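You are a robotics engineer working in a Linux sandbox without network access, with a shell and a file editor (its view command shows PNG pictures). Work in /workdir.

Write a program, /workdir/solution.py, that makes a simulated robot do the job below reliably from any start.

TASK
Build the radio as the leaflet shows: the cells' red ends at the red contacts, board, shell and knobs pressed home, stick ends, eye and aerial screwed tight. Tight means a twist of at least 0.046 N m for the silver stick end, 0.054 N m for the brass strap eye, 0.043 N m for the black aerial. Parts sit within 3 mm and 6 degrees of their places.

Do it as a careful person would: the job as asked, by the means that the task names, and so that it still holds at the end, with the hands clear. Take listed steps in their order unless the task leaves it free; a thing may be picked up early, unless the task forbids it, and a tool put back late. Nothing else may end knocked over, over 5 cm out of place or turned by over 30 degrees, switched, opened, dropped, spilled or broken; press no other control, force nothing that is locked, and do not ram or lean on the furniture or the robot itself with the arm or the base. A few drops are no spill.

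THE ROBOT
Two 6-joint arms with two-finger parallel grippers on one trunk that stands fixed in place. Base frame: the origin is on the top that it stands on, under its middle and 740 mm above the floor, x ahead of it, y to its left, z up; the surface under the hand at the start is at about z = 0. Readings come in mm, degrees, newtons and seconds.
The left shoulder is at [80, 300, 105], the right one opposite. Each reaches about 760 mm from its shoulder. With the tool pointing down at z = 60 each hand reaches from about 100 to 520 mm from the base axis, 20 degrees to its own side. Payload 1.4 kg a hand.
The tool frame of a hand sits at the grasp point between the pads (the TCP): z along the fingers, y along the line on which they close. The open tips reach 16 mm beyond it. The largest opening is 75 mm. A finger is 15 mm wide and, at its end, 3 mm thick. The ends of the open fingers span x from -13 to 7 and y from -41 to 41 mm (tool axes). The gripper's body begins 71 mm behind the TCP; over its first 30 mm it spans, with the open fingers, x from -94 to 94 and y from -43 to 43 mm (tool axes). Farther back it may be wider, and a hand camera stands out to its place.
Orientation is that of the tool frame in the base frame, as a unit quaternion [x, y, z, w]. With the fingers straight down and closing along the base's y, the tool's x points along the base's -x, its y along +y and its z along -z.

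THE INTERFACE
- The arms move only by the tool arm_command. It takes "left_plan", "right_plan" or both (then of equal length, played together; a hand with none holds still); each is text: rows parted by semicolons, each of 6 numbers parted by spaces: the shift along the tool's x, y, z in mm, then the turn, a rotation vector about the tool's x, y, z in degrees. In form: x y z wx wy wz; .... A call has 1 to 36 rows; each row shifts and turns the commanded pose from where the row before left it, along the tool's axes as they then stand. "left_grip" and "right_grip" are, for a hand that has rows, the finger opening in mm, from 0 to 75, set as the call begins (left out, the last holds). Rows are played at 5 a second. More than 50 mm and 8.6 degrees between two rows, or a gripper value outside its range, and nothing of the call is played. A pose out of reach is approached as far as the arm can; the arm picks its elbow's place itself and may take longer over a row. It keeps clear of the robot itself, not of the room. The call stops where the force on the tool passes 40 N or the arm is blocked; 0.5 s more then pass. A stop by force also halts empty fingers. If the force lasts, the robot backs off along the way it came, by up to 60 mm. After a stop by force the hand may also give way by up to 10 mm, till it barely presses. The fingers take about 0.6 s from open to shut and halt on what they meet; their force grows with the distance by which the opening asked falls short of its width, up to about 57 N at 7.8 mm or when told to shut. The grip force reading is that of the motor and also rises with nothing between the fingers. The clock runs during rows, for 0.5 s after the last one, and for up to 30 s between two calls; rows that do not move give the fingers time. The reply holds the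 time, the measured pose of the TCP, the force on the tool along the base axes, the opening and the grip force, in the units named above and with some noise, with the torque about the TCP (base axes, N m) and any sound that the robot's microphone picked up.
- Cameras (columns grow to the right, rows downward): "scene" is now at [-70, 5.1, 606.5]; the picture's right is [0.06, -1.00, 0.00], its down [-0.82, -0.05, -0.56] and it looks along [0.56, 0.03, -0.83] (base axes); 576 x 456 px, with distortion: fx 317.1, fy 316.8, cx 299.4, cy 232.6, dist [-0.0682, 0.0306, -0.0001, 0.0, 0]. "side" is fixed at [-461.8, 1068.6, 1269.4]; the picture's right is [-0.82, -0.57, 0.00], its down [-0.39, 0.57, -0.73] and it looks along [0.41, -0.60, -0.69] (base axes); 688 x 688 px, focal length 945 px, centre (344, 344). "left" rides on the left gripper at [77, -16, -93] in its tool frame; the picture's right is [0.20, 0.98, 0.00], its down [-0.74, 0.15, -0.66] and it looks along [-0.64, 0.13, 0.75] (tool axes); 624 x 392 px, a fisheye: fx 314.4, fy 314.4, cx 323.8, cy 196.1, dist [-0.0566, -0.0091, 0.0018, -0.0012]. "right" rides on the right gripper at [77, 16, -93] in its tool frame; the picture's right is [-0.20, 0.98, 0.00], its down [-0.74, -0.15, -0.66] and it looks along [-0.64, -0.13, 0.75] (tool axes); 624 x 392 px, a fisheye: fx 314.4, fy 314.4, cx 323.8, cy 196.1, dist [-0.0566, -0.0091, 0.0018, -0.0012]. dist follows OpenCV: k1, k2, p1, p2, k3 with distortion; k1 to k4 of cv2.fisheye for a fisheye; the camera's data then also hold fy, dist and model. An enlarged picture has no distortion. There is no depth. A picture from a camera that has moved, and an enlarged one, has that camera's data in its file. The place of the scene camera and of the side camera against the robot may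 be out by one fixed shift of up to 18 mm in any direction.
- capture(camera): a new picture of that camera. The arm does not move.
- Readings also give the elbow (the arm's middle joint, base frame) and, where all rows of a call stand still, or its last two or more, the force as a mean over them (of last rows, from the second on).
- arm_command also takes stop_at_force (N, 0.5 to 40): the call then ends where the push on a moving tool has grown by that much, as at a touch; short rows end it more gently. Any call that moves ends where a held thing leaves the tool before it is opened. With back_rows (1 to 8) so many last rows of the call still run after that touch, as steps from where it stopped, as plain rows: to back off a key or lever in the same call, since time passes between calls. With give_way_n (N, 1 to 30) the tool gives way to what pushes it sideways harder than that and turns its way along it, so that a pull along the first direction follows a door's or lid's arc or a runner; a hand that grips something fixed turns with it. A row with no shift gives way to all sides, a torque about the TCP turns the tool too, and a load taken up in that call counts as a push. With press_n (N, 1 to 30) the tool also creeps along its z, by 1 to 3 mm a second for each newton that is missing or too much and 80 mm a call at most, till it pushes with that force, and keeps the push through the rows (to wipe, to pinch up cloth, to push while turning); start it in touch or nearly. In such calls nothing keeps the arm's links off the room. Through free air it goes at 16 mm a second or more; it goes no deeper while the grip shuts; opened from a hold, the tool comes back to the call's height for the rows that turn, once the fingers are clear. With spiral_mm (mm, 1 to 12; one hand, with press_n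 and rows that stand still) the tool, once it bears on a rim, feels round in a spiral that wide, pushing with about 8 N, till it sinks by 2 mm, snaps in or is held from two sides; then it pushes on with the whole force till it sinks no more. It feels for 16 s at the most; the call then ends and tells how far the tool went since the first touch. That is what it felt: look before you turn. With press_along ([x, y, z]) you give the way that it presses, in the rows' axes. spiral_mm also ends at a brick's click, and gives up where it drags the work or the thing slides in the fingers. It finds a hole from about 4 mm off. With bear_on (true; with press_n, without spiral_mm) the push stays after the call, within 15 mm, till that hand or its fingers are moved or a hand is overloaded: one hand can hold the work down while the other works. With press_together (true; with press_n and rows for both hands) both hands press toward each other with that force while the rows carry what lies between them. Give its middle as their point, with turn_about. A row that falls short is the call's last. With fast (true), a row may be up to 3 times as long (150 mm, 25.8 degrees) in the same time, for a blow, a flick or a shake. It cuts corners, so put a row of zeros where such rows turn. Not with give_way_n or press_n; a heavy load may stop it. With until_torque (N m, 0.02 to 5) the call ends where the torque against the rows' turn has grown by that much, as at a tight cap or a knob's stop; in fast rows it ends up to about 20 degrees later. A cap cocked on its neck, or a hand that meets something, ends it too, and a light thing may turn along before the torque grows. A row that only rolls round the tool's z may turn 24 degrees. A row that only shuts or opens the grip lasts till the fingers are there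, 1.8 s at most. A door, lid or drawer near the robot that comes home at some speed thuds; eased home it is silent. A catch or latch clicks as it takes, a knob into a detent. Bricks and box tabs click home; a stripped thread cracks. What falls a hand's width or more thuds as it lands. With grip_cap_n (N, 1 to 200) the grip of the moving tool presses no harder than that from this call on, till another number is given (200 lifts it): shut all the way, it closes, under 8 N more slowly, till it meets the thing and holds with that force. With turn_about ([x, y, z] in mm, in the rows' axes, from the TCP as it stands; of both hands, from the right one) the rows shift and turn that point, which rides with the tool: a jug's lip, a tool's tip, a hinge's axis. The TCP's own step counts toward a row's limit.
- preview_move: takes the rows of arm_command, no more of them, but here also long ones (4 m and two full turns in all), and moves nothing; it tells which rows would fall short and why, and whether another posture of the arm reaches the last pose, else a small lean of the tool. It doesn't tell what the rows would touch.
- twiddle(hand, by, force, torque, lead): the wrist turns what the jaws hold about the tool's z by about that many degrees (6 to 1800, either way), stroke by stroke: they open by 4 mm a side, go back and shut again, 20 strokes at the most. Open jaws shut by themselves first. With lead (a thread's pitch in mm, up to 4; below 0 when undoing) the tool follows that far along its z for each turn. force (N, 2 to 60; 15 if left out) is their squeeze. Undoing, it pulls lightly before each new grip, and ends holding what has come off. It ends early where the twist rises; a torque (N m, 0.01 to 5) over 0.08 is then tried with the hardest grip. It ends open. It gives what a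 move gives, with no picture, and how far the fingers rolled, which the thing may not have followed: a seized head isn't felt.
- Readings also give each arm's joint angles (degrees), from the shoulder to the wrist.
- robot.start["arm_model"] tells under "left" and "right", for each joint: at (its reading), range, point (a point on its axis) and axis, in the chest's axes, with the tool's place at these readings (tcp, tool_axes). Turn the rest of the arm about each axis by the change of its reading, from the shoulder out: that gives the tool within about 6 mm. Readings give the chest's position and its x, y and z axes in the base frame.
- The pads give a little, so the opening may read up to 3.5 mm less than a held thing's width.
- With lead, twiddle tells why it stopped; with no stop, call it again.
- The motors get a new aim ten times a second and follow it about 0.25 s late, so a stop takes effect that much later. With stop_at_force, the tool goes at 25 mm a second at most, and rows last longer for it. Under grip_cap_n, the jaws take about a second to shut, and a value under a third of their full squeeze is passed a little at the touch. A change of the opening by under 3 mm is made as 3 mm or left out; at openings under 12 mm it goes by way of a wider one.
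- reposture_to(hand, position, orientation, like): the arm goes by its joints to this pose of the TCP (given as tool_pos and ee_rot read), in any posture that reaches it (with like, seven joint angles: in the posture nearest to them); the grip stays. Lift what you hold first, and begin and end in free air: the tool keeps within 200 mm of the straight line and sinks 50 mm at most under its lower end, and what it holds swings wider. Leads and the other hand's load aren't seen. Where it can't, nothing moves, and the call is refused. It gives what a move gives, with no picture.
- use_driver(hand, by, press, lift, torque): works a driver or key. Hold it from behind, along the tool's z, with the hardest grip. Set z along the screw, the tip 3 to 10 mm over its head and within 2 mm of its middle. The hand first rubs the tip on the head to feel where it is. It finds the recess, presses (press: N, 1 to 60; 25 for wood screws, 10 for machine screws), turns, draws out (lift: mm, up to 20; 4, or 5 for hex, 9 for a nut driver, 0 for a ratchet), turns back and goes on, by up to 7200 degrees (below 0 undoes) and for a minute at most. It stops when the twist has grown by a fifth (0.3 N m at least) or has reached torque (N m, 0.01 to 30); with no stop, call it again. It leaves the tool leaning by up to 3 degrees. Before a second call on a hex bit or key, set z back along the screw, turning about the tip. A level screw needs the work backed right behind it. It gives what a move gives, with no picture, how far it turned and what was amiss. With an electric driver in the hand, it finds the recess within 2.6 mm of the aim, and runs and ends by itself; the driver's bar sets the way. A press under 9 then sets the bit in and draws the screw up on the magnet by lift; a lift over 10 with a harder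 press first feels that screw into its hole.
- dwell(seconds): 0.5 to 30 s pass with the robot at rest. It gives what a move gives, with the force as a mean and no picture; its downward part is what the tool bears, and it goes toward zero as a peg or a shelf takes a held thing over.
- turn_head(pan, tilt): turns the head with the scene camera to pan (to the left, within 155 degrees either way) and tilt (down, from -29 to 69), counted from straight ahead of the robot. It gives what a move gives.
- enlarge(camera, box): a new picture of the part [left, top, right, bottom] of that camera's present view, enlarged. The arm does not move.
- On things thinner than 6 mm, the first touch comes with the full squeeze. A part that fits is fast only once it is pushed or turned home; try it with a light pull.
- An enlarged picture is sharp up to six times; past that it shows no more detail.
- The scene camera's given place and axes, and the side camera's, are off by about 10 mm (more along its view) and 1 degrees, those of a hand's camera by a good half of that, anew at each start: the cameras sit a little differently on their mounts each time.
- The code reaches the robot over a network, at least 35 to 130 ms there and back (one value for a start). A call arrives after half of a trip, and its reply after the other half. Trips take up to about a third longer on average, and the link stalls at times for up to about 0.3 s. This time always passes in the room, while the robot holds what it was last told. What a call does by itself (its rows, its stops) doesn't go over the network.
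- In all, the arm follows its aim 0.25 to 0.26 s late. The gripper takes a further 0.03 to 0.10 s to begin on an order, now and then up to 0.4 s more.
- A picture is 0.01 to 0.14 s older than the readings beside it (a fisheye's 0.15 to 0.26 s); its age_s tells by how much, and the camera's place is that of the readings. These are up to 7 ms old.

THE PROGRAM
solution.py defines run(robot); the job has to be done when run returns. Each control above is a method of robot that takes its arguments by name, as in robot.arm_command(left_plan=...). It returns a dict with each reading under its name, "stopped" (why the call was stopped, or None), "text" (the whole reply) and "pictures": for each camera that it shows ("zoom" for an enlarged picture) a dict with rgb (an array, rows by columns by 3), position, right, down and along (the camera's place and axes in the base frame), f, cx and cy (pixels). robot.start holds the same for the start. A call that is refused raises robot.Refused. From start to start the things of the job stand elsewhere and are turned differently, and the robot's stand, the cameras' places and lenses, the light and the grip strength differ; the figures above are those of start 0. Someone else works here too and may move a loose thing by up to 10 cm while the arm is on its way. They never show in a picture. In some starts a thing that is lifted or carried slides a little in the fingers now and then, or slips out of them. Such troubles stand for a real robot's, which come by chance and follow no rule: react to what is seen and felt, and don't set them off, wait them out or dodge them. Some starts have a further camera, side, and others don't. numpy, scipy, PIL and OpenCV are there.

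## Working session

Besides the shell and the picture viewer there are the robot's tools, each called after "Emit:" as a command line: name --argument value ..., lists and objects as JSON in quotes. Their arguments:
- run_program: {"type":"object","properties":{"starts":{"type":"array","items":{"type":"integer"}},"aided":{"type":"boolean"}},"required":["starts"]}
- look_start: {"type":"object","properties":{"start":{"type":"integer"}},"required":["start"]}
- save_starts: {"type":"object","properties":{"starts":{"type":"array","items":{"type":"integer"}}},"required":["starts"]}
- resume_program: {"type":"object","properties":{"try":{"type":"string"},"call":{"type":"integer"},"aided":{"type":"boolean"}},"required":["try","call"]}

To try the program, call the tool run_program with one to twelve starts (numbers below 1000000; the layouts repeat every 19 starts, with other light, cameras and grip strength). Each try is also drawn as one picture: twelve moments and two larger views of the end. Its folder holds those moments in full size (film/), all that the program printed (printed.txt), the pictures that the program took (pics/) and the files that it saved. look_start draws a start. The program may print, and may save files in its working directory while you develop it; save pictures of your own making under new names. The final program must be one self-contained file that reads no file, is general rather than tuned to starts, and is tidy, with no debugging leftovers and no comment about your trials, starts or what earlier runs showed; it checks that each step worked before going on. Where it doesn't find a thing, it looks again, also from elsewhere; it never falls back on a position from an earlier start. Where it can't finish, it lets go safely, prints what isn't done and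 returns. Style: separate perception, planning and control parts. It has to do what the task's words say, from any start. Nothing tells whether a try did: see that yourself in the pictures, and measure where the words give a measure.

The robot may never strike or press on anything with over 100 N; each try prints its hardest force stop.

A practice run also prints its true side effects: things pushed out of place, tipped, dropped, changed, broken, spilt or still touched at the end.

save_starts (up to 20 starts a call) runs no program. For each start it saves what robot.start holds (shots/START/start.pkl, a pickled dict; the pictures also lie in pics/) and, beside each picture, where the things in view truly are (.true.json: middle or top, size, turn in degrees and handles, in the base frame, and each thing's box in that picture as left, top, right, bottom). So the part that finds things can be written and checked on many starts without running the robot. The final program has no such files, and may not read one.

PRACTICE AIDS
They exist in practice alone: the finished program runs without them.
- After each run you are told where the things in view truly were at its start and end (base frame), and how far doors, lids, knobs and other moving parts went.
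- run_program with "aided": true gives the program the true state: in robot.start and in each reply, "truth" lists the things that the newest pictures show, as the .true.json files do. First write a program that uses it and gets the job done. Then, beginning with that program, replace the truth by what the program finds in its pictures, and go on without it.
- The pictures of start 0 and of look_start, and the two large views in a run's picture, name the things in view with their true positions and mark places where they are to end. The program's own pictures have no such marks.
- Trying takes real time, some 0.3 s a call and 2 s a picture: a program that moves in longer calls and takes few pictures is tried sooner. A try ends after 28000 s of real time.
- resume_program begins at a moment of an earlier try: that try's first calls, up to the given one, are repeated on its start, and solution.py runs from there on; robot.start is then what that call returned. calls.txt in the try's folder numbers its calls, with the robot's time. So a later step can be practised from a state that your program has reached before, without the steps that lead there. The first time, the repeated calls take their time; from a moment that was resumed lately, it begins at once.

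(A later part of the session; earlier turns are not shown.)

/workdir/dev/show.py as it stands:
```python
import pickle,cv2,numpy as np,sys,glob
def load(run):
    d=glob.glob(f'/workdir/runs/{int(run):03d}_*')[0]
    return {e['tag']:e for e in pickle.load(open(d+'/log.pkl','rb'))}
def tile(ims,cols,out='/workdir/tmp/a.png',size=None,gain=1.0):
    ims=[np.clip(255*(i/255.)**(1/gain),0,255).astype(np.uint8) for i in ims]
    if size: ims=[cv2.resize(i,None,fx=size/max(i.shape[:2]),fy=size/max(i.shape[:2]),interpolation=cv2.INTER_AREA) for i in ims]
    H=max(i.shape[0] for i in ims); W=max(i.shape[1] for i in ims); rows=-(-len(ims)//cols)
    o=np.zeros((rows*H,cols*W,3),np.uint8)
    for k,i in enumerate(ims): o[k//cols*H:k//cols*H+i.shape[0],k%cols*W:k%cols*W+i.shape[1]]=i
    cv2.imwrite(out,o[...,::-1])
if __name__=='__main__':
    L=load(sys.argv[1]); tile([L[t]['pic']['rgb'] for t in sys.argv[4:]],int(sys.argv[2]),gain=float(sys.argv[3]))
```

View /workdir/tmp/a.png

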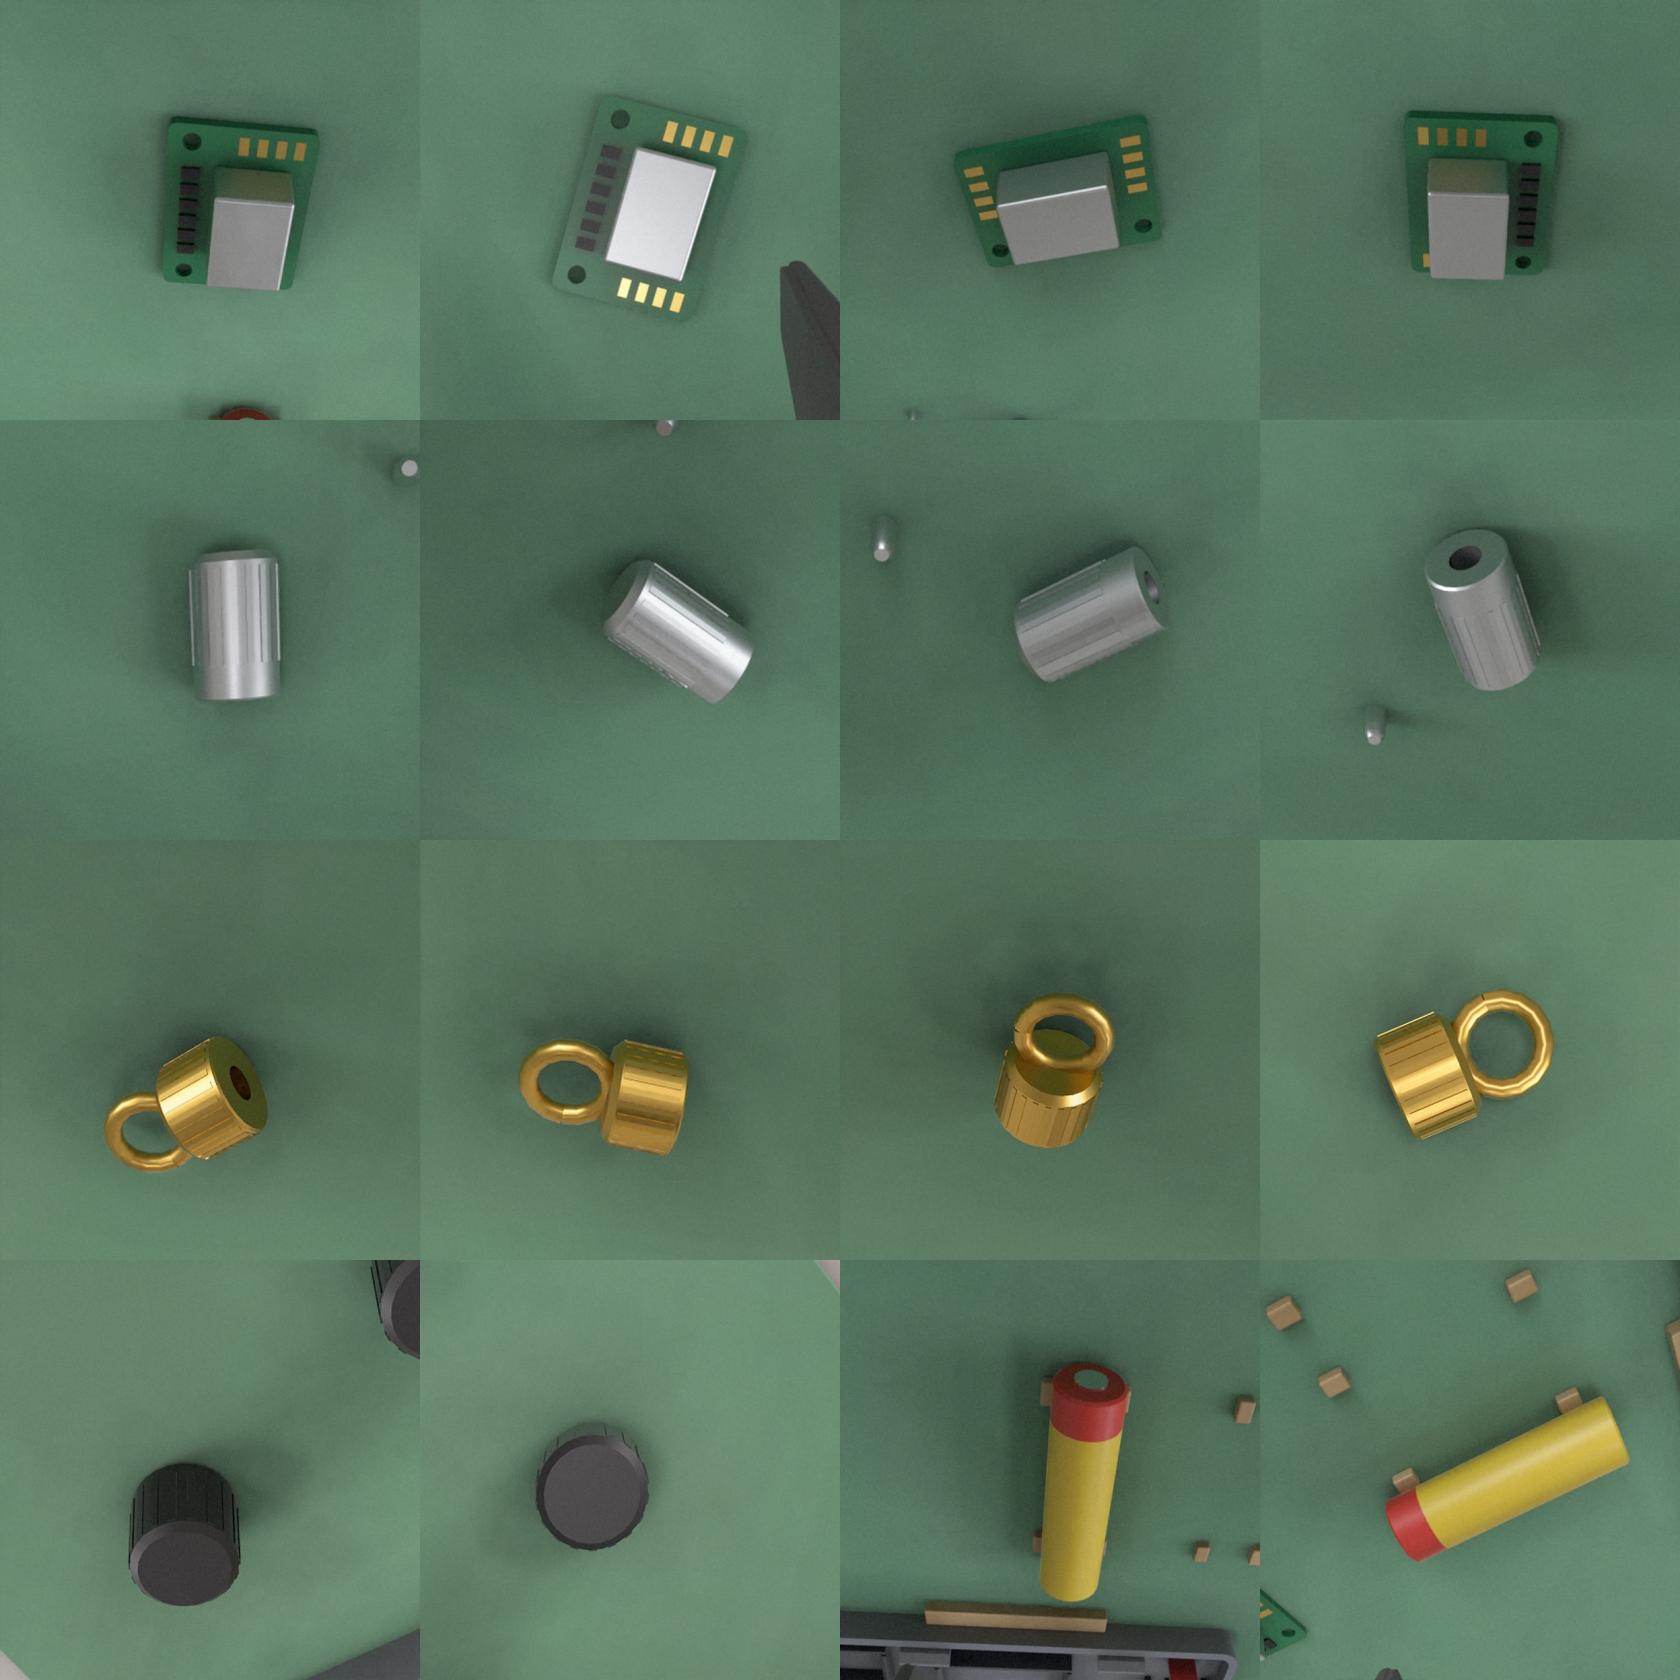

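View /workdir/tmp/b.png

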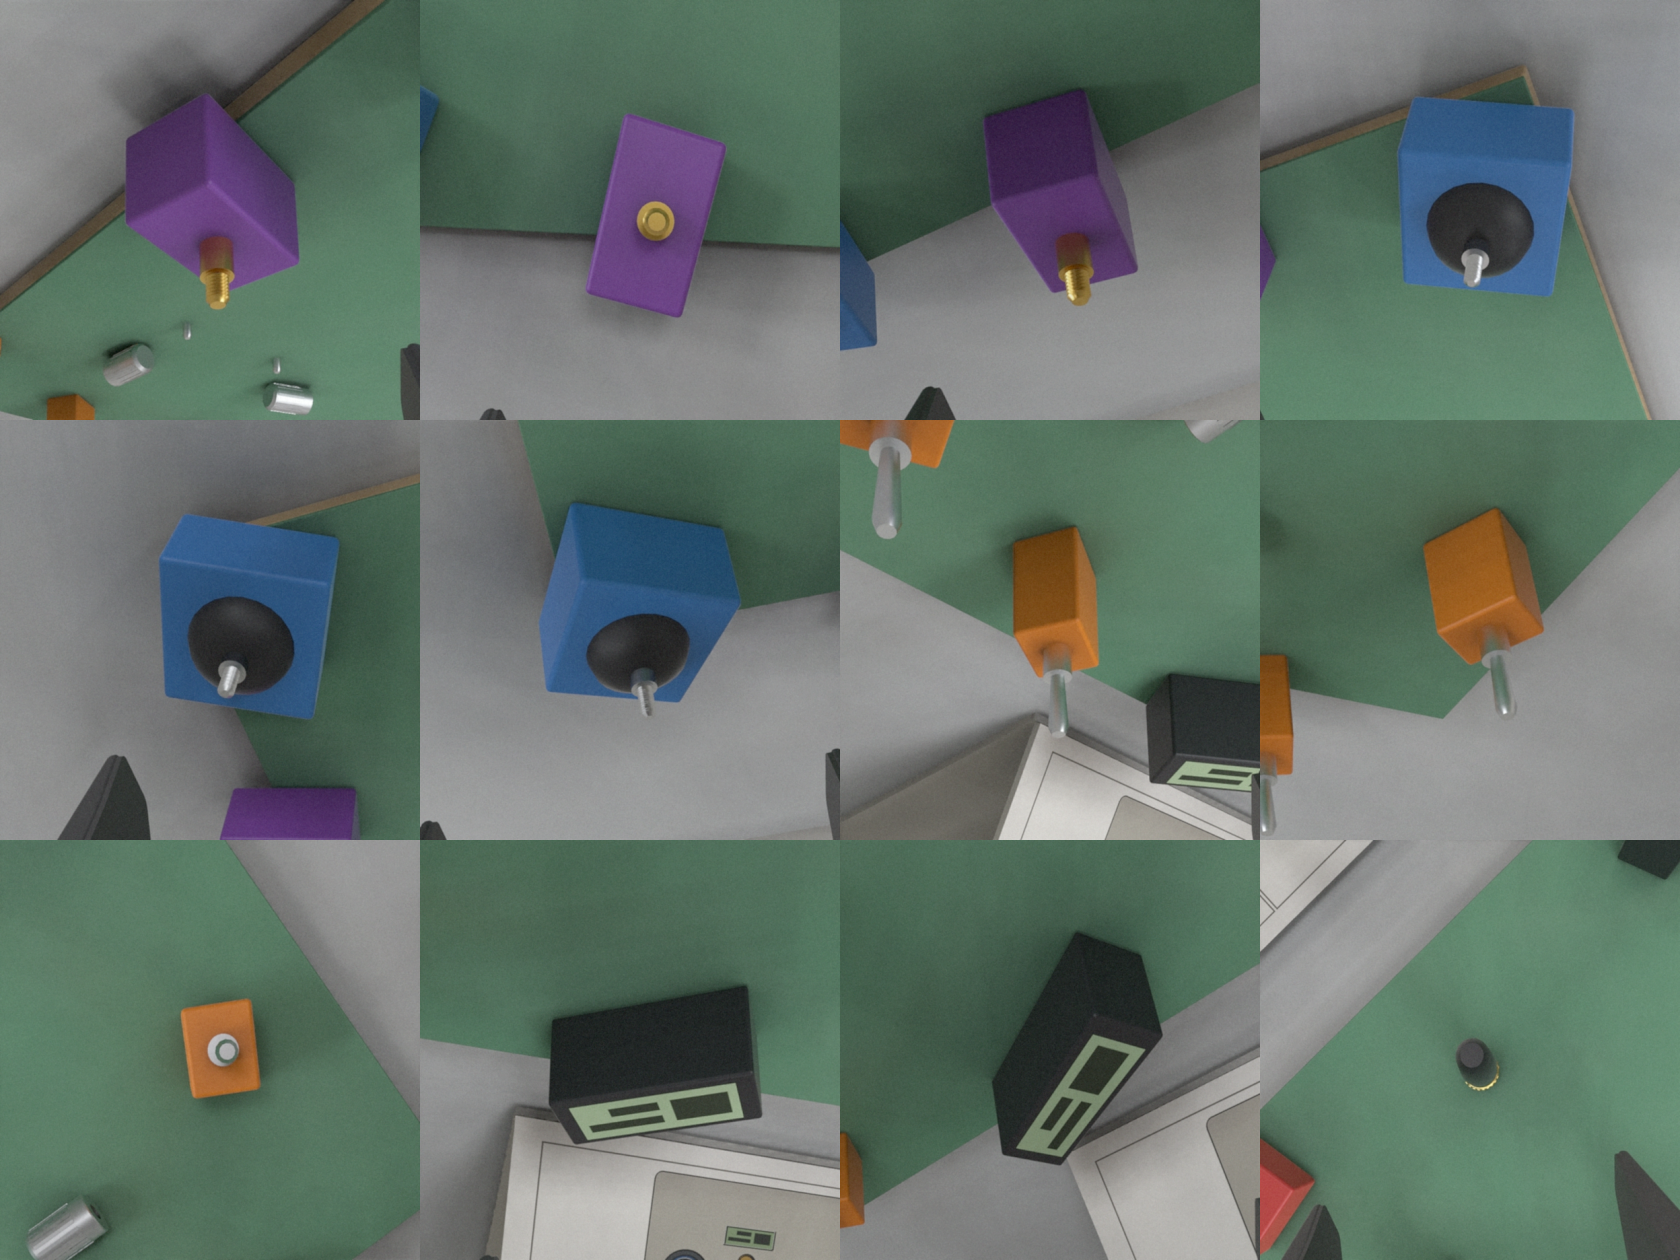

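View /workdir/tmp/c.png

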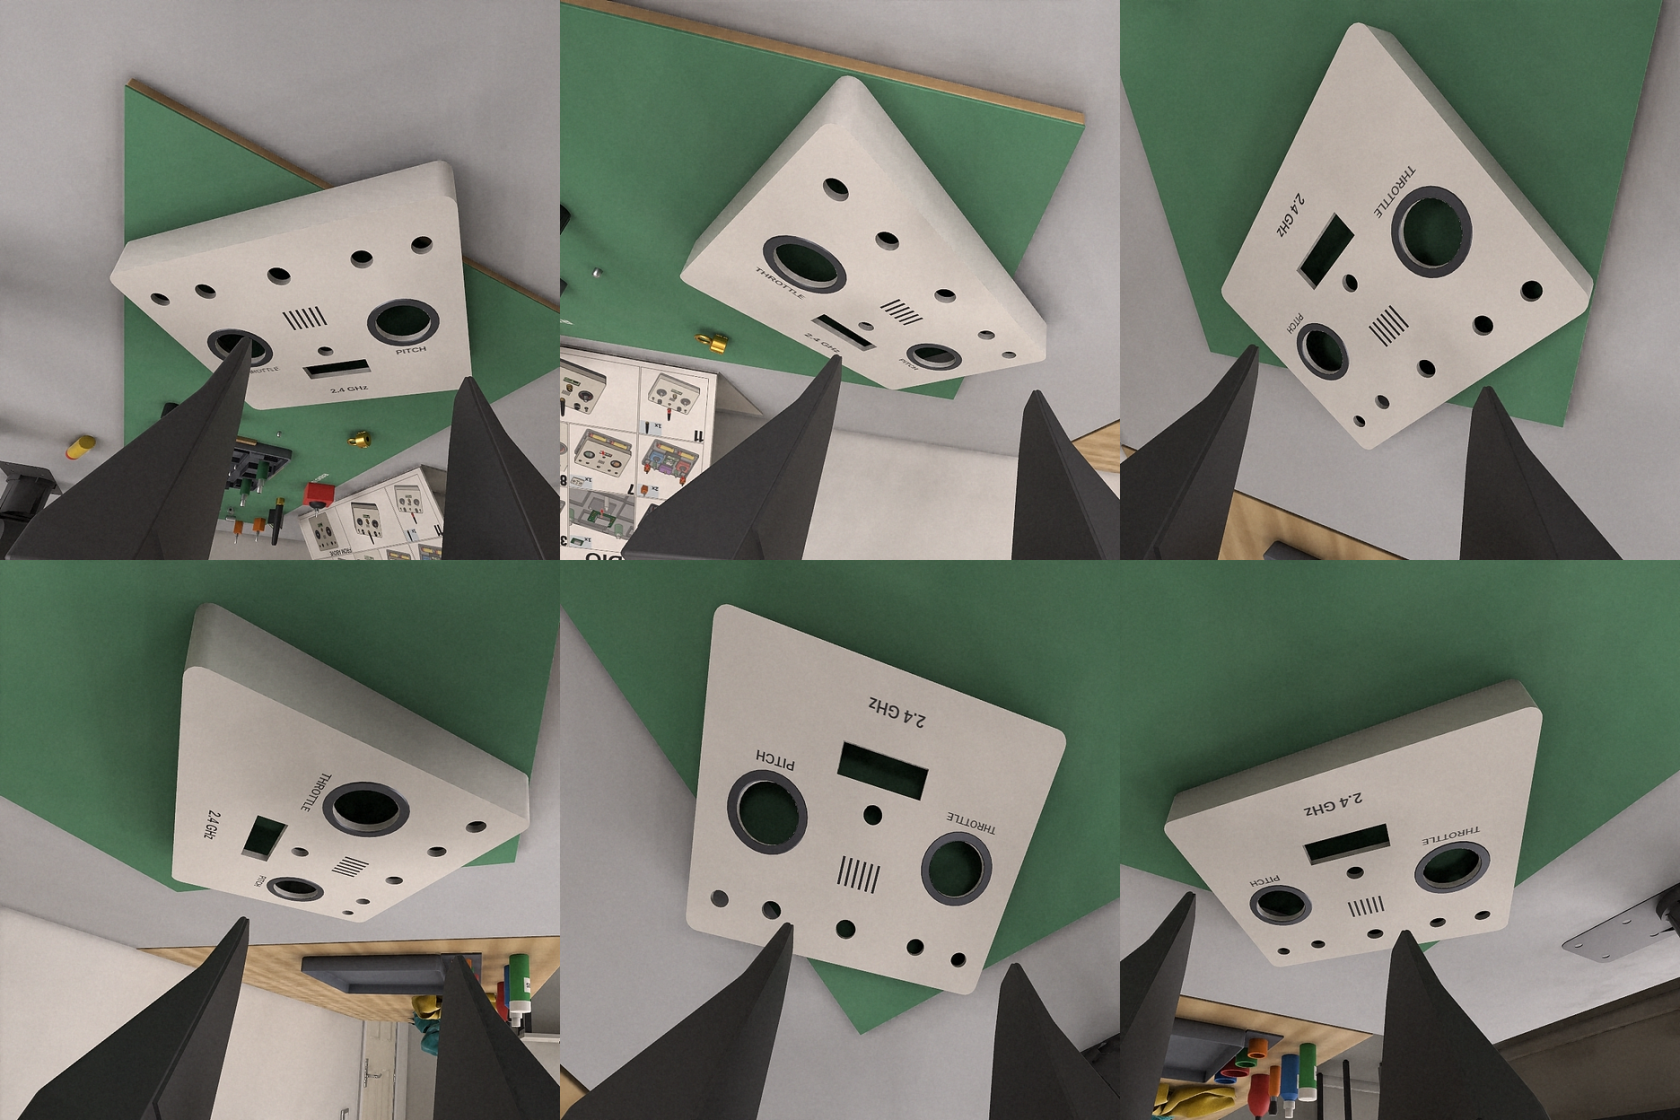

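```bash
cd /workdir; mkdir -p src
cat > src/a_geometry.py <<'EOF'
"""Builds the kit radio with two arms.

Parts of this file:
  geometry    poses and rotations
  shapes      what the kit's parts and the fingers look like
  perception  cameras, fitting shapes to pictures, finding parts
  arms        kinematics and the correction of the readings by sight
  planning    grasps, views, free places and paths
  control     moves and the skills made of them
  job         the leaflet's steps

Lengths are in mm, angles in degrees, forces in N. Poses are 4 x 4 matrices.
"""
import itertools
from dataclasses import dataclass, field

import cv2
import numpy as np
from scipy.spatial import ConvexHull
from scipy.spatial.transform import Rotation

# ======================================================================
# Geometry
# ======================================================================

X, Y, Z = np.eye(3)
DOWN = np.diag([-1.0, 1.0, -1.0])  # fingers straight down, hand camera toward the robot


def rot_x(angle):
    c, s = np.cos(np.radians(angle)), np.sin(np.radians(angle))
    return np.array([[1, 0, 0], [0, c, -s], [0, s, c]])


def rot_y(angle):
    c, s = np.cos(np.radians(angle)), np.sin(np.radians(angle))
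    return np.array([[c, 0, s], [0, 1, 0], [-s, 0, c]])


def rot_z(angle):
    c, s = np.cos(np.radians(angle)), np.sin(np.radians(angle))
    return np.array([[c, -s, 0], [s, c, 0], [0, 0, 1]])


def turn(vector):
    """Rotation matrix of a rotation vector."""
    return cv2.Rodrigues(np.radians(np.asarray(vector, float)))[0]


def turn_vector(R):
    return Rotation.from_matrix(R).as_rotvec(degrees=True)


def pose(position=(0, 0, 0), R=None):
    T = np.eye(4)
    T[:3, 3] = position
    if R is not None:
        T[:3, :3] = R
    return T


def inverse(T):
    return pose(-T[:3, :3].T @ T[:3, 3], T[:3, :3].T)


def apply(T, points):
    return np.asarray(points, float) @ T[:3, :3].T + T[:3, 3]


def shifted(T, shift):
    return pose(T[:3, 3] + shift, T[:3, :3])


def step_between(A, B):
    """Shift and turn, along A's own axes, that lead from pose A to pose B."""
    D = inverse(A) @ B
    return np.r_[D[:3, 3], turn_vector(D[:3, :3])]


def stepped(T, step):
    return T @ pose(step[:3], turn(step[3:]))


def norm(vectors):
    return np.linalg.norm(vectors, axis=-1)


def unit(vectors):
    vectors = np.asarray(vectors, float)
    return vectors / (norm(vectors)[..., None] + 1e-12)


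def angle_between(a, b):
    return np.degrees(np.arccos(np.clip(unit(a) @ unit(b), -1, 1)))


def turn_onto(a, b):
    """Smallest rotation that takes direction a to direction b."""
    axis = np.cross(a, b)
    if norm(axis) < 1e-9:
        axis = np.cross(a, X if abs(unit(a)[0]) < 0.9 else Y)
    return turn(unit(axis) * angle_between(a, b))


def heading(vector):
    return np.degrees(np.arctan2(vector[1], vector[0]))
EOF
cat > src/b_shape.py <<'EOF'


# ======================================================================
# Shapes
# ======================================================================

class Shape:
    """A rigid thing as a camera sees it: edges to look for and convex solids that hide them."""

    SKIN = 0.25  # solids hide only what lies deeper than this behind their surface

    def __init__(self, spacing=1.0):
        self.spacing = spacing
        self.points = np.zeros((0, 3))
        self.tangents = np.zeros((0, 3))
        self.rounds = []   # (low centre, high centre, low radius, high radius) of round bodies
        self.solids = []   # corner points of each convex solid
        self._planes = None

    def line(self, a, b):
        a, b = np.array(a, float), np.array(b, float)
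        count = max(1, round(norm(b - a) / self.spacing))
        along = (np.arange(count) + 0.5)[:, None] / count
        return self._edge(a + along * (b - a), np.tile(unit(b - a), (count, 1)))

    def loop(self, corners):
        for a, b in zip(corners, np.roll(corners, -1, axis=0)):
            self.line(a, b)
        return self

    def arc(self, centre, radius, start=0, end=360, axes=np.eye(3)):
        count = max(round((end - start) / 36), round(np.radians(end - start) * radius / self.spacing))
        a = np.radians(start + (end - start) * (np.arange(count) + 0.5) / count)
        radial = np.c_[np.cos(a), np.sin(a), 0 * a] @ axes.T
        return self._edge(centre + radius * radial, np.cross(axes[:, 2], radial))

    def rectangle(self, centre, size, radius=0):
        """A level outline, with round corners if a radius is given."""
        half = np.r_[size, 0] / 2
        for k, signs in enumerate([(1, 1, 0), (-1, 1, 0), (-1, -1, 0), (1, -1, 0)]):
            inner = centre + (half - radius) * signs
            following = centre + (half - radius) * [-signs[1], signs[0], 0]
            out = rot_z(90 * k) @ Y * radius
            self.line(inner + out, following + out)
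            if radius:
                self.arc(inner, radius, 90 * k, 90 * k + 90)
        return self

    def solid(self, corners):
        self.solids.append(np.array(corners, float))
        self._planes = None
        return self

    def block(self, xy, size, low, high):
        """An upright box that hides what lies behind it, without edges of its own."""
        return self.solid([(xy[0] + i * size[0] / 2, xy[1] + j * size[1] / 2, z)
                           for i in (-1, 1) for j in (-1, 1) for z in (low, high)])

    def box(self, xy, size, low, high, bevel=0.0):
        size, low, high = np.array(size) - 2 * bevel, low + bevel, high - bevel
        self.rectangle(np.r_[xy, low], size).rectangle(np.r_[xy, high], size)
        for signs in itertools.product((-0.5, 0.5), repeat=2):
            self.line(np.r_[xy + size * signs, low], np.r_[xy + size * signs, high])
        return self.block(xy, size, low, high)

    def lathe(self, xy, profile, rims=()):
        """An upright round body from (height, radius) pairs; rims lists the pairs that show as edges."""
        a = np.radians(np.arange(0, 360, 20))
        for (z0, r0), (z1, r1) in zip(profile, profile[1:]):
            if z1 > z0:
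                self.rounds.append((np.r_[xy, z0], np.r_[xy, z1], r0, r1))
                self.solid(np.vstack([np.c_[xy[0] + r * np.cos(a), xy[1] + r * np.sin(a), z + 0 * a]
                                      for z, r in ((z0, r0), (z1, r1))]))
        for k in rims:
            self.arc(np.r_[xy, profile[k][0]], profile[k][1])
        return self

    def add(self, other, T=np.eye(4)):
        self._edge(apply(T, other.points), other.tangents @ T[:3, :3].T)
        self.rounds += [(apply(T, a), apply(T, b), r0, r1) for a, b, r0, r1 in other.rounds]
        for corners in other.solids:
            self.solid(apply(T, corners))
        return self

    def _edge(self, points, tangents):
        self.points = np.vstack([self.points, points])
        self.tangents = np.vstack([self.tangents, tangents])
        return self

    def corners(self):
        return np.vstack(self.solids)

    def planes(self):
        """The faces of all solids as rows (normal, offset), and the row at which each solid begins."""
        if self._planes is None:
            faces = [np.unique(ConvexHull(c).equations.round(5), axis=0) for c in self.solids]
            self._planes = np.vstack(faces), np.cumsum([0] + [len(f) for f in faces[:-1]])
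        return self._planes

    def edges_from(self, eye):
        """Edge points and tangents, with the outlines that the round bodies have from this eye."""
        points, tangents = [self.points], [self.tangents]
        for a, b, r0, r1 in self.rounds:
            length = norm(b - a)
            axis = (b - a) / length
            height = (eye - a) @ axis
            across = eye - a - height * axis
            cosine = (r0 + (r1 - r0) * height / length) / (norm(across) + 1e-9)
            if abs(cosine) >= 1 or length < 0.6 * self.spacing:
                continue
            count = max(1, round(length / self.spacing))
            along = (np.arange(count) + 0.5)[:, None] / count
            for side in (-1, 1):
                out = cosine * unit(across) + side * np.sqrt(1 - cosine ** 2) * np.cross(axis, unit(across))
                p, q = a + r0 * out, b + r1 * out
                points.append(p + along * (q - p))
                tangents.append(np.tile(unit(q - p), (count, 1)))
        return np.vstack(points), np.vstack(tangents)

    def hides(self, points, eye, skin=SKIN):
        """For each point: does a solid lie between it and the eye?"""
        if not self.solids or not len(points):
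            return np.zeros(len(points), bool)
        planes, starts = self.planes()
        planes = planes.astype(np.float32)
        at_point = points.astype(np.float32) @ planes[:, :3].T + planes[:, 3] + np.float32(skin)
        at_eye = eye.astype(np.float32) @ planes[:, :3].T + planes[:, 3] + np.float32(skin)
        change = at_point - at_eye
        crossing = at_point / np.where(np.abs(change) < 1e-6, np.float32(1e-6), change)
        enters = change > -1e-6
        first = np.maximum.reduceat(np.where(enters, crossing, 0), starts, axis=1)
        last = np.minimum.reduceat(np.where(enters, 1, crossing), starts, axis=1)
        return (np.maximum(first, 0) < np.minimum(last, 1)).any(axis=1)

    def distance(self, points):
        """A lower bound of each point's distance from the solids, below zero inside them."""
        planes, starts = self.planes()
        return np.maximum.reduceat(points @ planes[:, :3].T + planes[:, 3], starts, axis=1).min(axis=1)
EOF
cat > src/d_camera.py <<'EOF'


# ======================================================================
# Perception: cameras
# ======================================================================

class Lens:
    """Projects points of a camera's frame into its plain, distorted picture."""

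    def __init__(self, data):
        self.focal = np.array([data['f'], data.get('fy', data['f'])])
        self.centre = np.array([data['cx'], data['cy']])
        self.size = np.array(data['rgb'].shape[1::-1])
        self.fisheye = data.get('model') == 'fisheye'
        self.dist = np.r_[data.get('dist', []), np.zeros(5)]

    def pixels(self, points):
        points = np.atleast_2d(points)
        k = self.dist
        radius = norm(points[:, :2]) + 1e-9
        if self.fisheye:
            t = np.arctan2(radius, points[:, 2])
            bent = t * (1 + k[0] * t ** 2 + k[1] * t ** 4 + k[2] * t ** 6 + k[3] * t ** 8)
        else:
            t = radius / np.maximum(points[:, 2], 1e-6)
            bent = t * (1 + k[0] * t ** 2 + k[1] * t ** 4 + k[4] * t ** 6)
        return self.centre + self.focal * points[:, :2] * (bent / radius)[:, None]


def camera_pose(data):
    axes = np.array([data['right'], data['down'], data['along']], float).T
    u, _, v = np.linalg.svd(axes)
    return pose(data['position'], u @ v)


class Picture:
    """An enlarged, undistorted picture, with the camera's pose T as well as it is known."""

    def __init__(self, data, T=None):
        self.rgb = np.asarray(data['rgb'])
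        self.f = data['f']
        self.centre = np.array([data['cx'], data['cy']], float)
        self.size = np.array(self.rgb.shape[1::-1])
        self.T = camera_pose(data) if T is None else T
        self.tones = cv2.GaussianBlur(np.log(self.rgb.astype(np.float32) + 12), (0, 0), 0.8)

    @property
    def eye(self):
        return self.T[:3, 3]

    def project(self, points):
        local = apply(inverse(self.T), points)
        return self.centre + self.f * local[..., :2] / np.maximum(local[..., 2:], 1e-6)

    def rays(self, pixels):
        flat = (np.asarray(pixels, float) - self.centre) / self.f
        return np.concatenate([flat, np.ones_like(flat[..., :1])], axis=-1) @ self.T[:3, :3].T

    def at_height(self, pixels, height):
        rays = self.rays(pixels)
        return self.eye + rays * (height - self.eye[2]) / np.minimum(rays[..., 2:], -1e-3)

    def scale(self, point):
        """Pixels to the mm at this point."""
        return self.f / apply(inverse(self.T), point)[..., 2]

    def contains(self, pixels, margin=0):
        return ((pixels >= margin) & (pixels <= self.size - 1 - margin)).all(axis=-1)

    def sample(self, layer, pixels):
        pixels = np.asarray(pixels, np.float32)
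        grid = pixels.reshape(len(pixels), -1, 2)
        values = cv2.remap(layer, grid, None, cv2.INTER_LINEAR, borderMode=cv2.BORDER_REPLICATE)
        return values.reshape(pixels.shape[:-1] + layer.shape[2:])
EOF
cat > src/e_fit.py <<'EOF'


# ======================================================================
# Perception: fitting a shape to the edges in pictures
# ======================================================================

EDGE_CONTRAST = 0.035  # change of log colour per pixel at which an edge counts half


@dataclass
class Fit:
    T: np.ndarray            # the shape's pose
    support: float           # share of the visible edge points that lie on an edge of the picture
    length: float            # mm of edge that were in view
    information: np.ndarray  # inverse covariance of a step along the shape's own axes


class Outline:
    """The edge points of a shape that one picture can show."""

    def __init__(self, picture, shape, T, hiders=(), limit=900):
        eye = apply(inverse(T), picture.eye)
        points, tangents = shape.edges_from(eye)
        world = apply(T, points)
        keep = np.flatnonzero(picture.contains(picture.project(world), 4) & (picture.scale(world) > 0)
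                              & (norm(np.cross(tangents, unit(points - eye))) > 0.25))
        stride = len(keep) // (2 * limit) + 1
        keep = keep[::stride]
        keep = keep[~shape.hides(points[keep], eye)]
        for other, place, skin in hiders:
            back = inverse(place)
            keep = keep[~other.hides(apply(back, world[keep]), apply(back, picture.eye), skin)]
        self.picture, self.points, self.tangents = picture, points[keep], tangents[keep]
        self.spacing = shape.spacing * stride
        self.pixels = picture.project(world[keep])
        self.scale = picture.scale(world[keep])
        along = unit(picture.project(apply(T, self.points + 0.1 * self.tangents)) - self.pixels)
        self.normals = np.c_[-along[:, 1], along[:, 0]]
        self.found = self.strength = None

    def search(self, reach, count=4):
        """Notes the strongest edges within reach (mm) across each point, as offsets in pixels."""
        scale = np.median(self.scale)
        pitch = max(1.0, reach * scale / 16)
        half = int(np.ceil(reach * scale / pitch)) + 4
        offsets = pitch * np.arange(-half, half + 1)
        along = self.normals @ [[0, -1], [1, 0]]
        sideways = np.linspace(-1, 1, 5) * max(1.5, 0.5 * scale * min(self.spacing, 2.0))
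        grid = (self.pixels[:, None, None] + offsets[:, None] * self.normals[:, None, None]
                + sideways[:, None, None] * along[:, None, None])
        profile = self.picture.sample(self.picture.tones, grid).mean(axis=1)
        slope = norm(profile[:, 3:-1] - profile[:, 1:-3] + 0.5 * (profile[:, 4:] - profile[:, :-4])) / 4
        left, middle, right = slope[:, :-2], slope[:, 1:-1], slope[:, 2:]
        peaks = np.where((middle >= left) & (middle > right), middle, 0)
        best = np.argsort(-peaks, axis=1)[:, :count]
        left, middle, right, peaks = (np.take_along_axis(a, best, 1) for a in (left, middle, right, peaks))
        between = np.clip(0.5 * (left - right) / np.minimum(left - 2 * middle + right, -1e-9), -0.5, 0.5)
        self.found = offsets[best + 3] + pitch * between
        self.strength = peaks ** 2 / (peaks ** 2 + EDGE_CONTRAST ** 2)
        return self

    def misses(self, T):
        """How far (mm) each noted edge lies from its point at pose T, and how a step of T moves the point."""
        to_camera = inverse(self.picture.T) @ T
        local = apply(to_camera, self.points)
        pixels = self.picture.centre + self.picture.f * local[:, :2] / local[:, 2:]
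        moved = ((pixels - self.pixels) * self.normals).sum(axis=1)
        pull = np.c_[self.normals, -(self.normals * local[:, :2]).sum(axis=1) / local[:, 2]] @ to_camera[:3, :3]
        return (self.found - moved[:, None]) / self.scale[:, None], np.c_[pull, np.radians(np.cross(self.points, pull))]

    def blur(self, spread):
        """The spread (mm) to allow, which is never finer than the pixels."""
        return np.hypot(spread, 0.8 / self.scale)

    def votes(self, misses, spread):
        return self.strength * np.exp(-0.5 * (misses / self.blur(spread)[:, None]) ** 2)


def belief(T, shift, tilt, spin=None, axes=np.eye(3)):
    """Information matrix for steps of T, from tolerances along and about the given world axes."""
    shift, turns = np.broadcast_to(shift, 3), np.broadcast_to(tilt, 3).astype(float)
    if spin is not None:
        turns[2] = spin
    local = np.kron(np.eye(2), axes.T @ T[:3, :3])
    return local.T @ np.diag(1.0 / np.r_[shift, turns] ** 2) @ local


def fit_shape(pictures, shape, T, prior, hiders=None, reaches=(4.0, 2.0, 1.0), expected=None):
    """Moves the shape from pose T until its edges lie on those of the pictures.

    The prior (an information matrix) holds it near the expected pose, or else near T.
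    hiders gives for each picture the (shape, pose, skin) of what may stand in front.
    """
    expected = T if expected is None else expected
    hiders = hiders or [()] * len(pictures)
    information, outlines = np.zeros((6, 6)), []
    for reach in reaches:
        outlines = [Outline(p, shape, T, h) for p, h in zip(pictures, hiders)]
        outlines = [o.search(reach) for o in outlines if len(o.points) > 5]
        for spread in reach * np.array([0.5, 0.35, 0.25, 0.17, 0.12, 0.12]):
            information, gradient = np.zeros((6, 6)), -prior @ step_between(expected, T)
            for outline in outlines:
                misses, slopes = outline.misses(T)
                votes = outline.votes(misses, spread)
                votes /= votes.sum(axis=1, keepdims=True) + 0.25
                votes *= (outline.spacing / 5.0 / outline.blur(max(spread / 2, 0.12)) ** 2)[:, None]
                information += (slopes.T * votes.sum(axis=1)) @ slopes
                gradient += slopes.T @ (votes * misses).sum(axis=1)
            T = stepped(T, np.linalg.solve(information + prior, gradient))
    length = sum(o.spacing * len(o.points) for o in outlines)
    agreeing = sum(o.spacing * o.votes(o.misses(T)[0], 0.25).max(axis=1).sum() for o in outlines)
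    return Fit(T, agreeing / max(length, 1.0), length, information)
EOF
cat > dev/lib.py <<'EOF'
import glob,sys,os
sys.path.insert(0,'/workdir/dev')
for _f in sorted(glob.glob('/workdir/src/*.py')): exec(compile(open(_f).read(),_f,'exec'))
from show import load,tile
np.set_printoptions(precision=2,suppress=True,linewidth=170)
def overlay(pic,items,gain=1.4,up=1,hiders=()):
    im=np.clip(255*(pic.rgb/255.)**(1/gain),0,255).astype(np.uint8)
    if up!=1: im=cv2.resize(im,None,fx=up,fy=up,interpolation=cv2.INTER_CUBIC)
    for k,(sh,T) in enumerate(items):
        o=Outline(pic,sh,T,hiders,limit=9000)
        for p in o.pixels: cv2.circle(im,tuple(np.round(((p+.5)*up-.5)*16).astype(int)),10,[(255,0,255),(0,255,255),(255,255,0),(255,0,0)][k%4],-1,cv2.LINE_AA,4)
    return im
def rectify(pic,T,z,half=(100,90),res=8,centre=(0,0)):
    u=np.arange(-half[0]*res,half[0]*res)/res+centre[0]; v=-np.arange(-half[1]*res,half[1]*res)/res+centre[1]
    U,V=np.meshgrid(u,v); px=pic.project(apply(T,np.stack([U,V,U*0+z],-1)))
    return pic.sample(pic.rgb,px)
def grid(im,half,res,centre=(0,0),step=10,gain=1.5):
    im=np.clip(255*(im/255.)**(1/gain),0,255).astype(np.uint8); o=im.copy()
    for a in range(-200,201,step):
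        x=int((a-centre[0]+half[0])*res); y=int((half[1]-a+centre[1])*res)
        cv2.line(o,(x,0),(x,9999),(255,255,0),1); cv2.line(o,(0,y),(9999,y),(255,255,0),1)
    o=cv2.addWeighted(im,.75,o,.25,0)
    for a in range(-200,201,step):
        x=int((a-centre[0]+half[0])*res); y=int((half[1]-a+centre[1])*res)
        cv2.putText(o,str(a),(x+1,12),0,.4,(255,255,255)); cv2.putText(o,str(a),(1,y-2),0,.4,(255,255,255))
    return o
EOF
cat > tmp/t1.py <<'EOF'
exec(open('/workdir/dev/lib.py').read())
L=load(5)
# hand-picked points: posts tops (potL,potR,centre), pins(L,R), contacts
pts={'L0':dict(pl=(258,178),pr=(412,260),c=(301,375),bl=(260,288),br=(315,311)),
'L2':dict(pl=(760-624,234),pr=(937-624,184),c=(850-624,356),bl=(835-624,309),br=(897-624,294)),
'L4':dict(pl=(1701-1248,428),pr=(1563-1248,456),c=(1547-1248,385)),
'L6':dict(pl=(299,1066-624),pr=(177,988-624),c=(321,1008-624),br=(269,953-624)),
'L8':dict(pl=(835-624,1090-624),pr=(755-624,974-624),c=(925-624,1012-624),br=(849-624,964-624)),
'L9':dict(pl=(1420-1248,1066-624),pr=(1479-1248,830-624),c=(1585-1248,995-624),bl=(1478-1248,1010-624),br=(1495-1248,936-624))}
for n in ('pl','pr','c','bl','br'):
    A=np.zeros((3,3)); b=np.zeros(3); R=[]
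    for t,d in pts.items():
        if n in d:
            p=Picture(L[t]['pic']); r=unit(p.rays(d[n])); M=np.eye(3)-np.outer(r,r); A+=M; b+=M@p.eye; R.append((M,p.eye))
    P=np.linalg.solve(A,b); print(n,P,np.array([norm(M@(P-e)) for M,e in R]))
EOF
python3 tmp/t1.py
```

```text
pl [363.17  86.17  50.76] [2.16 7.13 5.42 2.23 3.08 5.7 ]
pr [362.86  -0.12  52.59] [4.1  8.79 4.71 2.73 3.19 8.9 ]
c [298.05  42.53  51.86] [3.65 5.71 4.09 1.53 3.05 4.24]
bl [331.81  60.47  20.5 ] [1.58 6.44 6.06]
br [333.35  26.5   20.9 ] [3.49 7.48 1.14 3.28 6.95]
```

```bash
cd /workdir; cat > tmp/t2.py <<'EOF'
exec(open('/workdir/dev/lib.py').read())
from scipy.optimize import least_squares
import pickle
L=load(5)
TJ=pose([310,40,8],rot_z(-90))
def model(p):
    s=Shape(2.0); h=p['h']
    s.rectangle([0,0,h],(180,156),p['r']).rectangle([0,0,h],(180-2*p['w'],156-2*p['w']),p['r']-p['w'])
    s.block((0,0),(176,152),0,3)
    for x in(-1,1): s.lathe((x*p['px'],p['py']),[(3,p['pr']),(p['ph'],p['pr']),(p['ph'],3),(p['pt'],3)],(1,))
    s.lathe((0,p['cy']),[(3,4),(p['ch'],4),(p['ch'],2.5),(p['pt'],2.5)])
    return s
p=dict(h=14,r=8,w=3,px=45,py=55,pr=7,ph=32,pt=45,cy=-12,ch=36)
sh=model(p); out=[]; poses={}
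for t in [f'L{i}' for i in range(10)]+[f'R{i}' for i in range(6)]:
    pic=Picture(L[t]['pic']); best=None
    for d in itertools.product((-6,0,6),repeat=2):
        T0=shifted(TJ,pic.T[:3,:2]@d)
        f=fit_shape([pic],sh,T0,belief(T0,8,3),reaches=(8,4,2,1))
        if best is None or f.support>best.support: best=f
    poses[t]=best.T
    print(t,step_between(TJ,best.T),round(best.support,2)); out.append(overlay(pic,[(sh,best.T)]))
pickle.dump(poses,open('tmp/poses.pkl','wb'))
tile([out[i] for i in (0,2,4,6)],2)
EOF
python3 tmp/t2.py
```

```text
L0 [  1.89  -3.26 -10.71  -1.87  -0.67  -0.72] 0.74
L1 [-1.1  -3.92 -4.62 -2.51 -1.05  0.74] 0.76
L2 [-10.17  -2.19  -7.37  -4.64  -1.78   1.11] 0.55
L3 [8.88 0.34 1.81 0.12 0.17 0.28] 0.54
L4 [ 9.97  6.64 -6.45 -1.69 -0.85 -0.43] 0.56
L5 [ 0.27  7.93 -1.97 -1.81 -1.57  0.71] 0.66
L6 [-2.65  0.68 -5.44 -3.73 -0.45  0.78] 0.52
L7 [ 0.93  2.24 -5.16 -1.56 -0.97 -1.35] 0.65
L8 [-2.97  1.32 -3.3  -2.33 -1.16  0.36] 0.71
L9 [ 2.14  4.62 -3.42 -0.2  -2.34  0.66] 0.61
R0 [ 4.54  5.3   1.12 -0.92 -0.03 -0.01] 0.69
R1 [ 4.49  4.67 -0.64 -0.65 -1.89  0.49] 0.66
R2 [ 2.24  0.13  2.68 -0.97  0.56  0.66] 0.66
R3 [-4.68  1.68 -3.07 -2.    1.55  1.3 ] 0.51
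R4 [-4.01  5.95  1.3  -0.55  0.92  0.35] 0.68
R5 [-4.48  3.32  0.49 -2.4   1.11  0.78] 0.54
```

View /workdir/tmp/a.png

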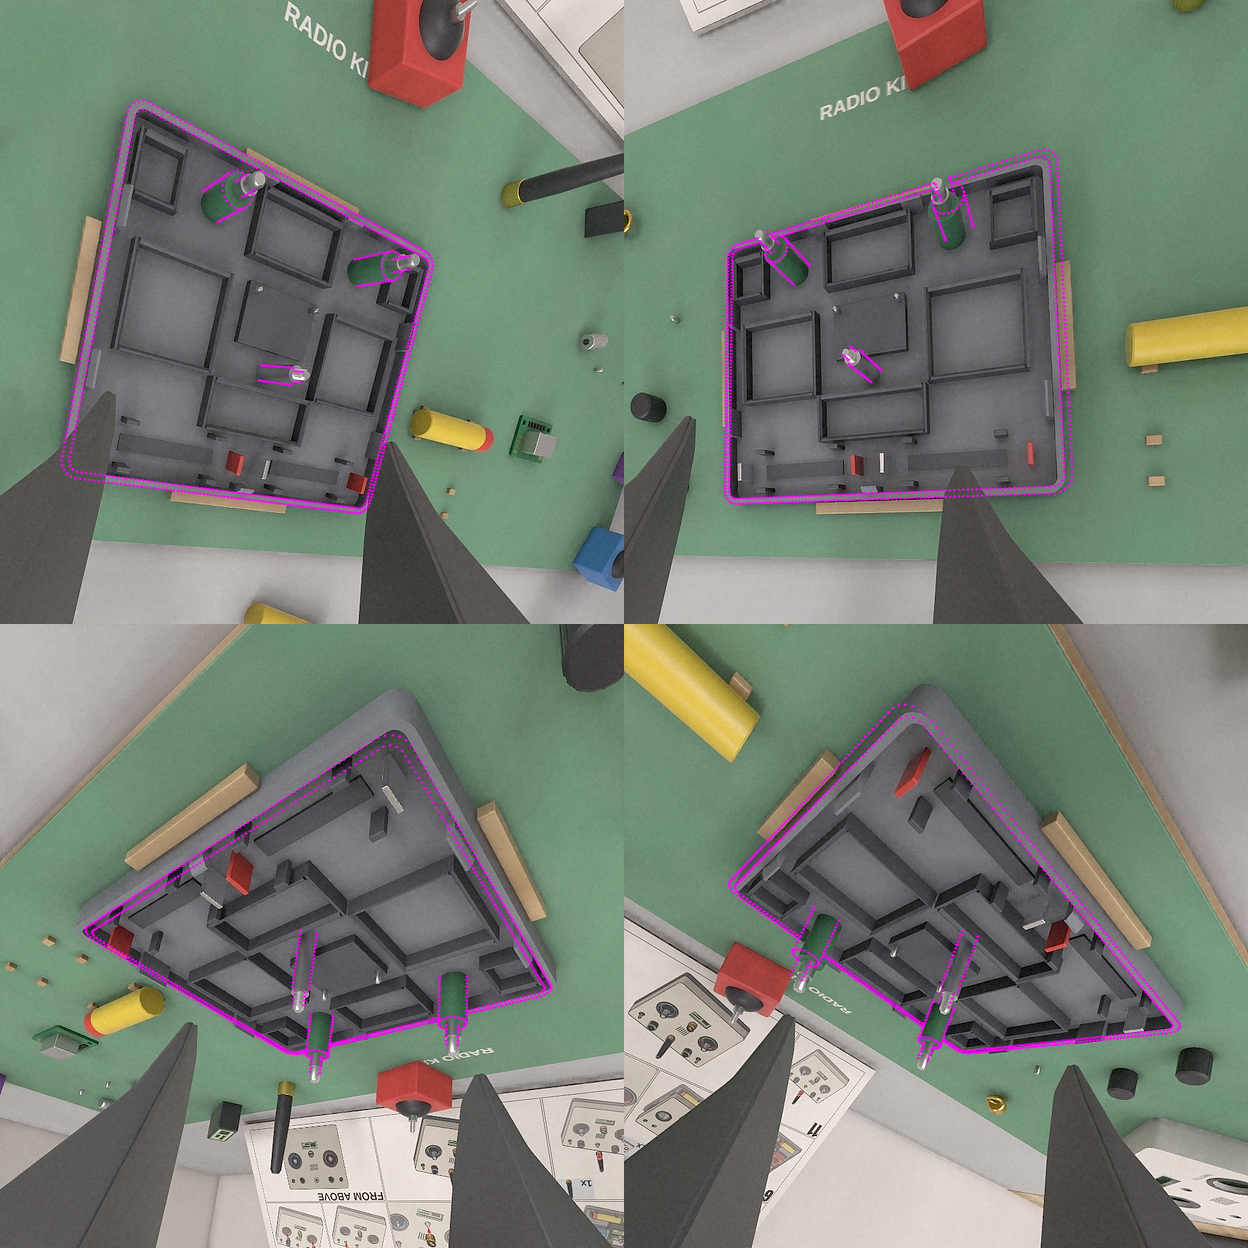

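```bash
cd /workdir; cat > tmp/t3.py <<'EOF'
exec(open('/workdir/dev/lib.py').read())
import pickle
L=load(5); poses=pickle.load(open('tmp/poses.pkl','rb'))
ims=[]
for t in ('L0','R4'):
    pic=Picture(L[t]['pic']); print(t,apply(inverse(poses[t]),pic.eye))
    ims.append(grid(rectify(pic,poses[t],11,(95,85),5),(95,85),5,gain=1.7))
tile(ims,2)
EOF
python3 tmp/t3.py
```

```text
L0 [-124.86  -29.98  231.46]
R4 [  3.66  -0.43 234.3 ]
```

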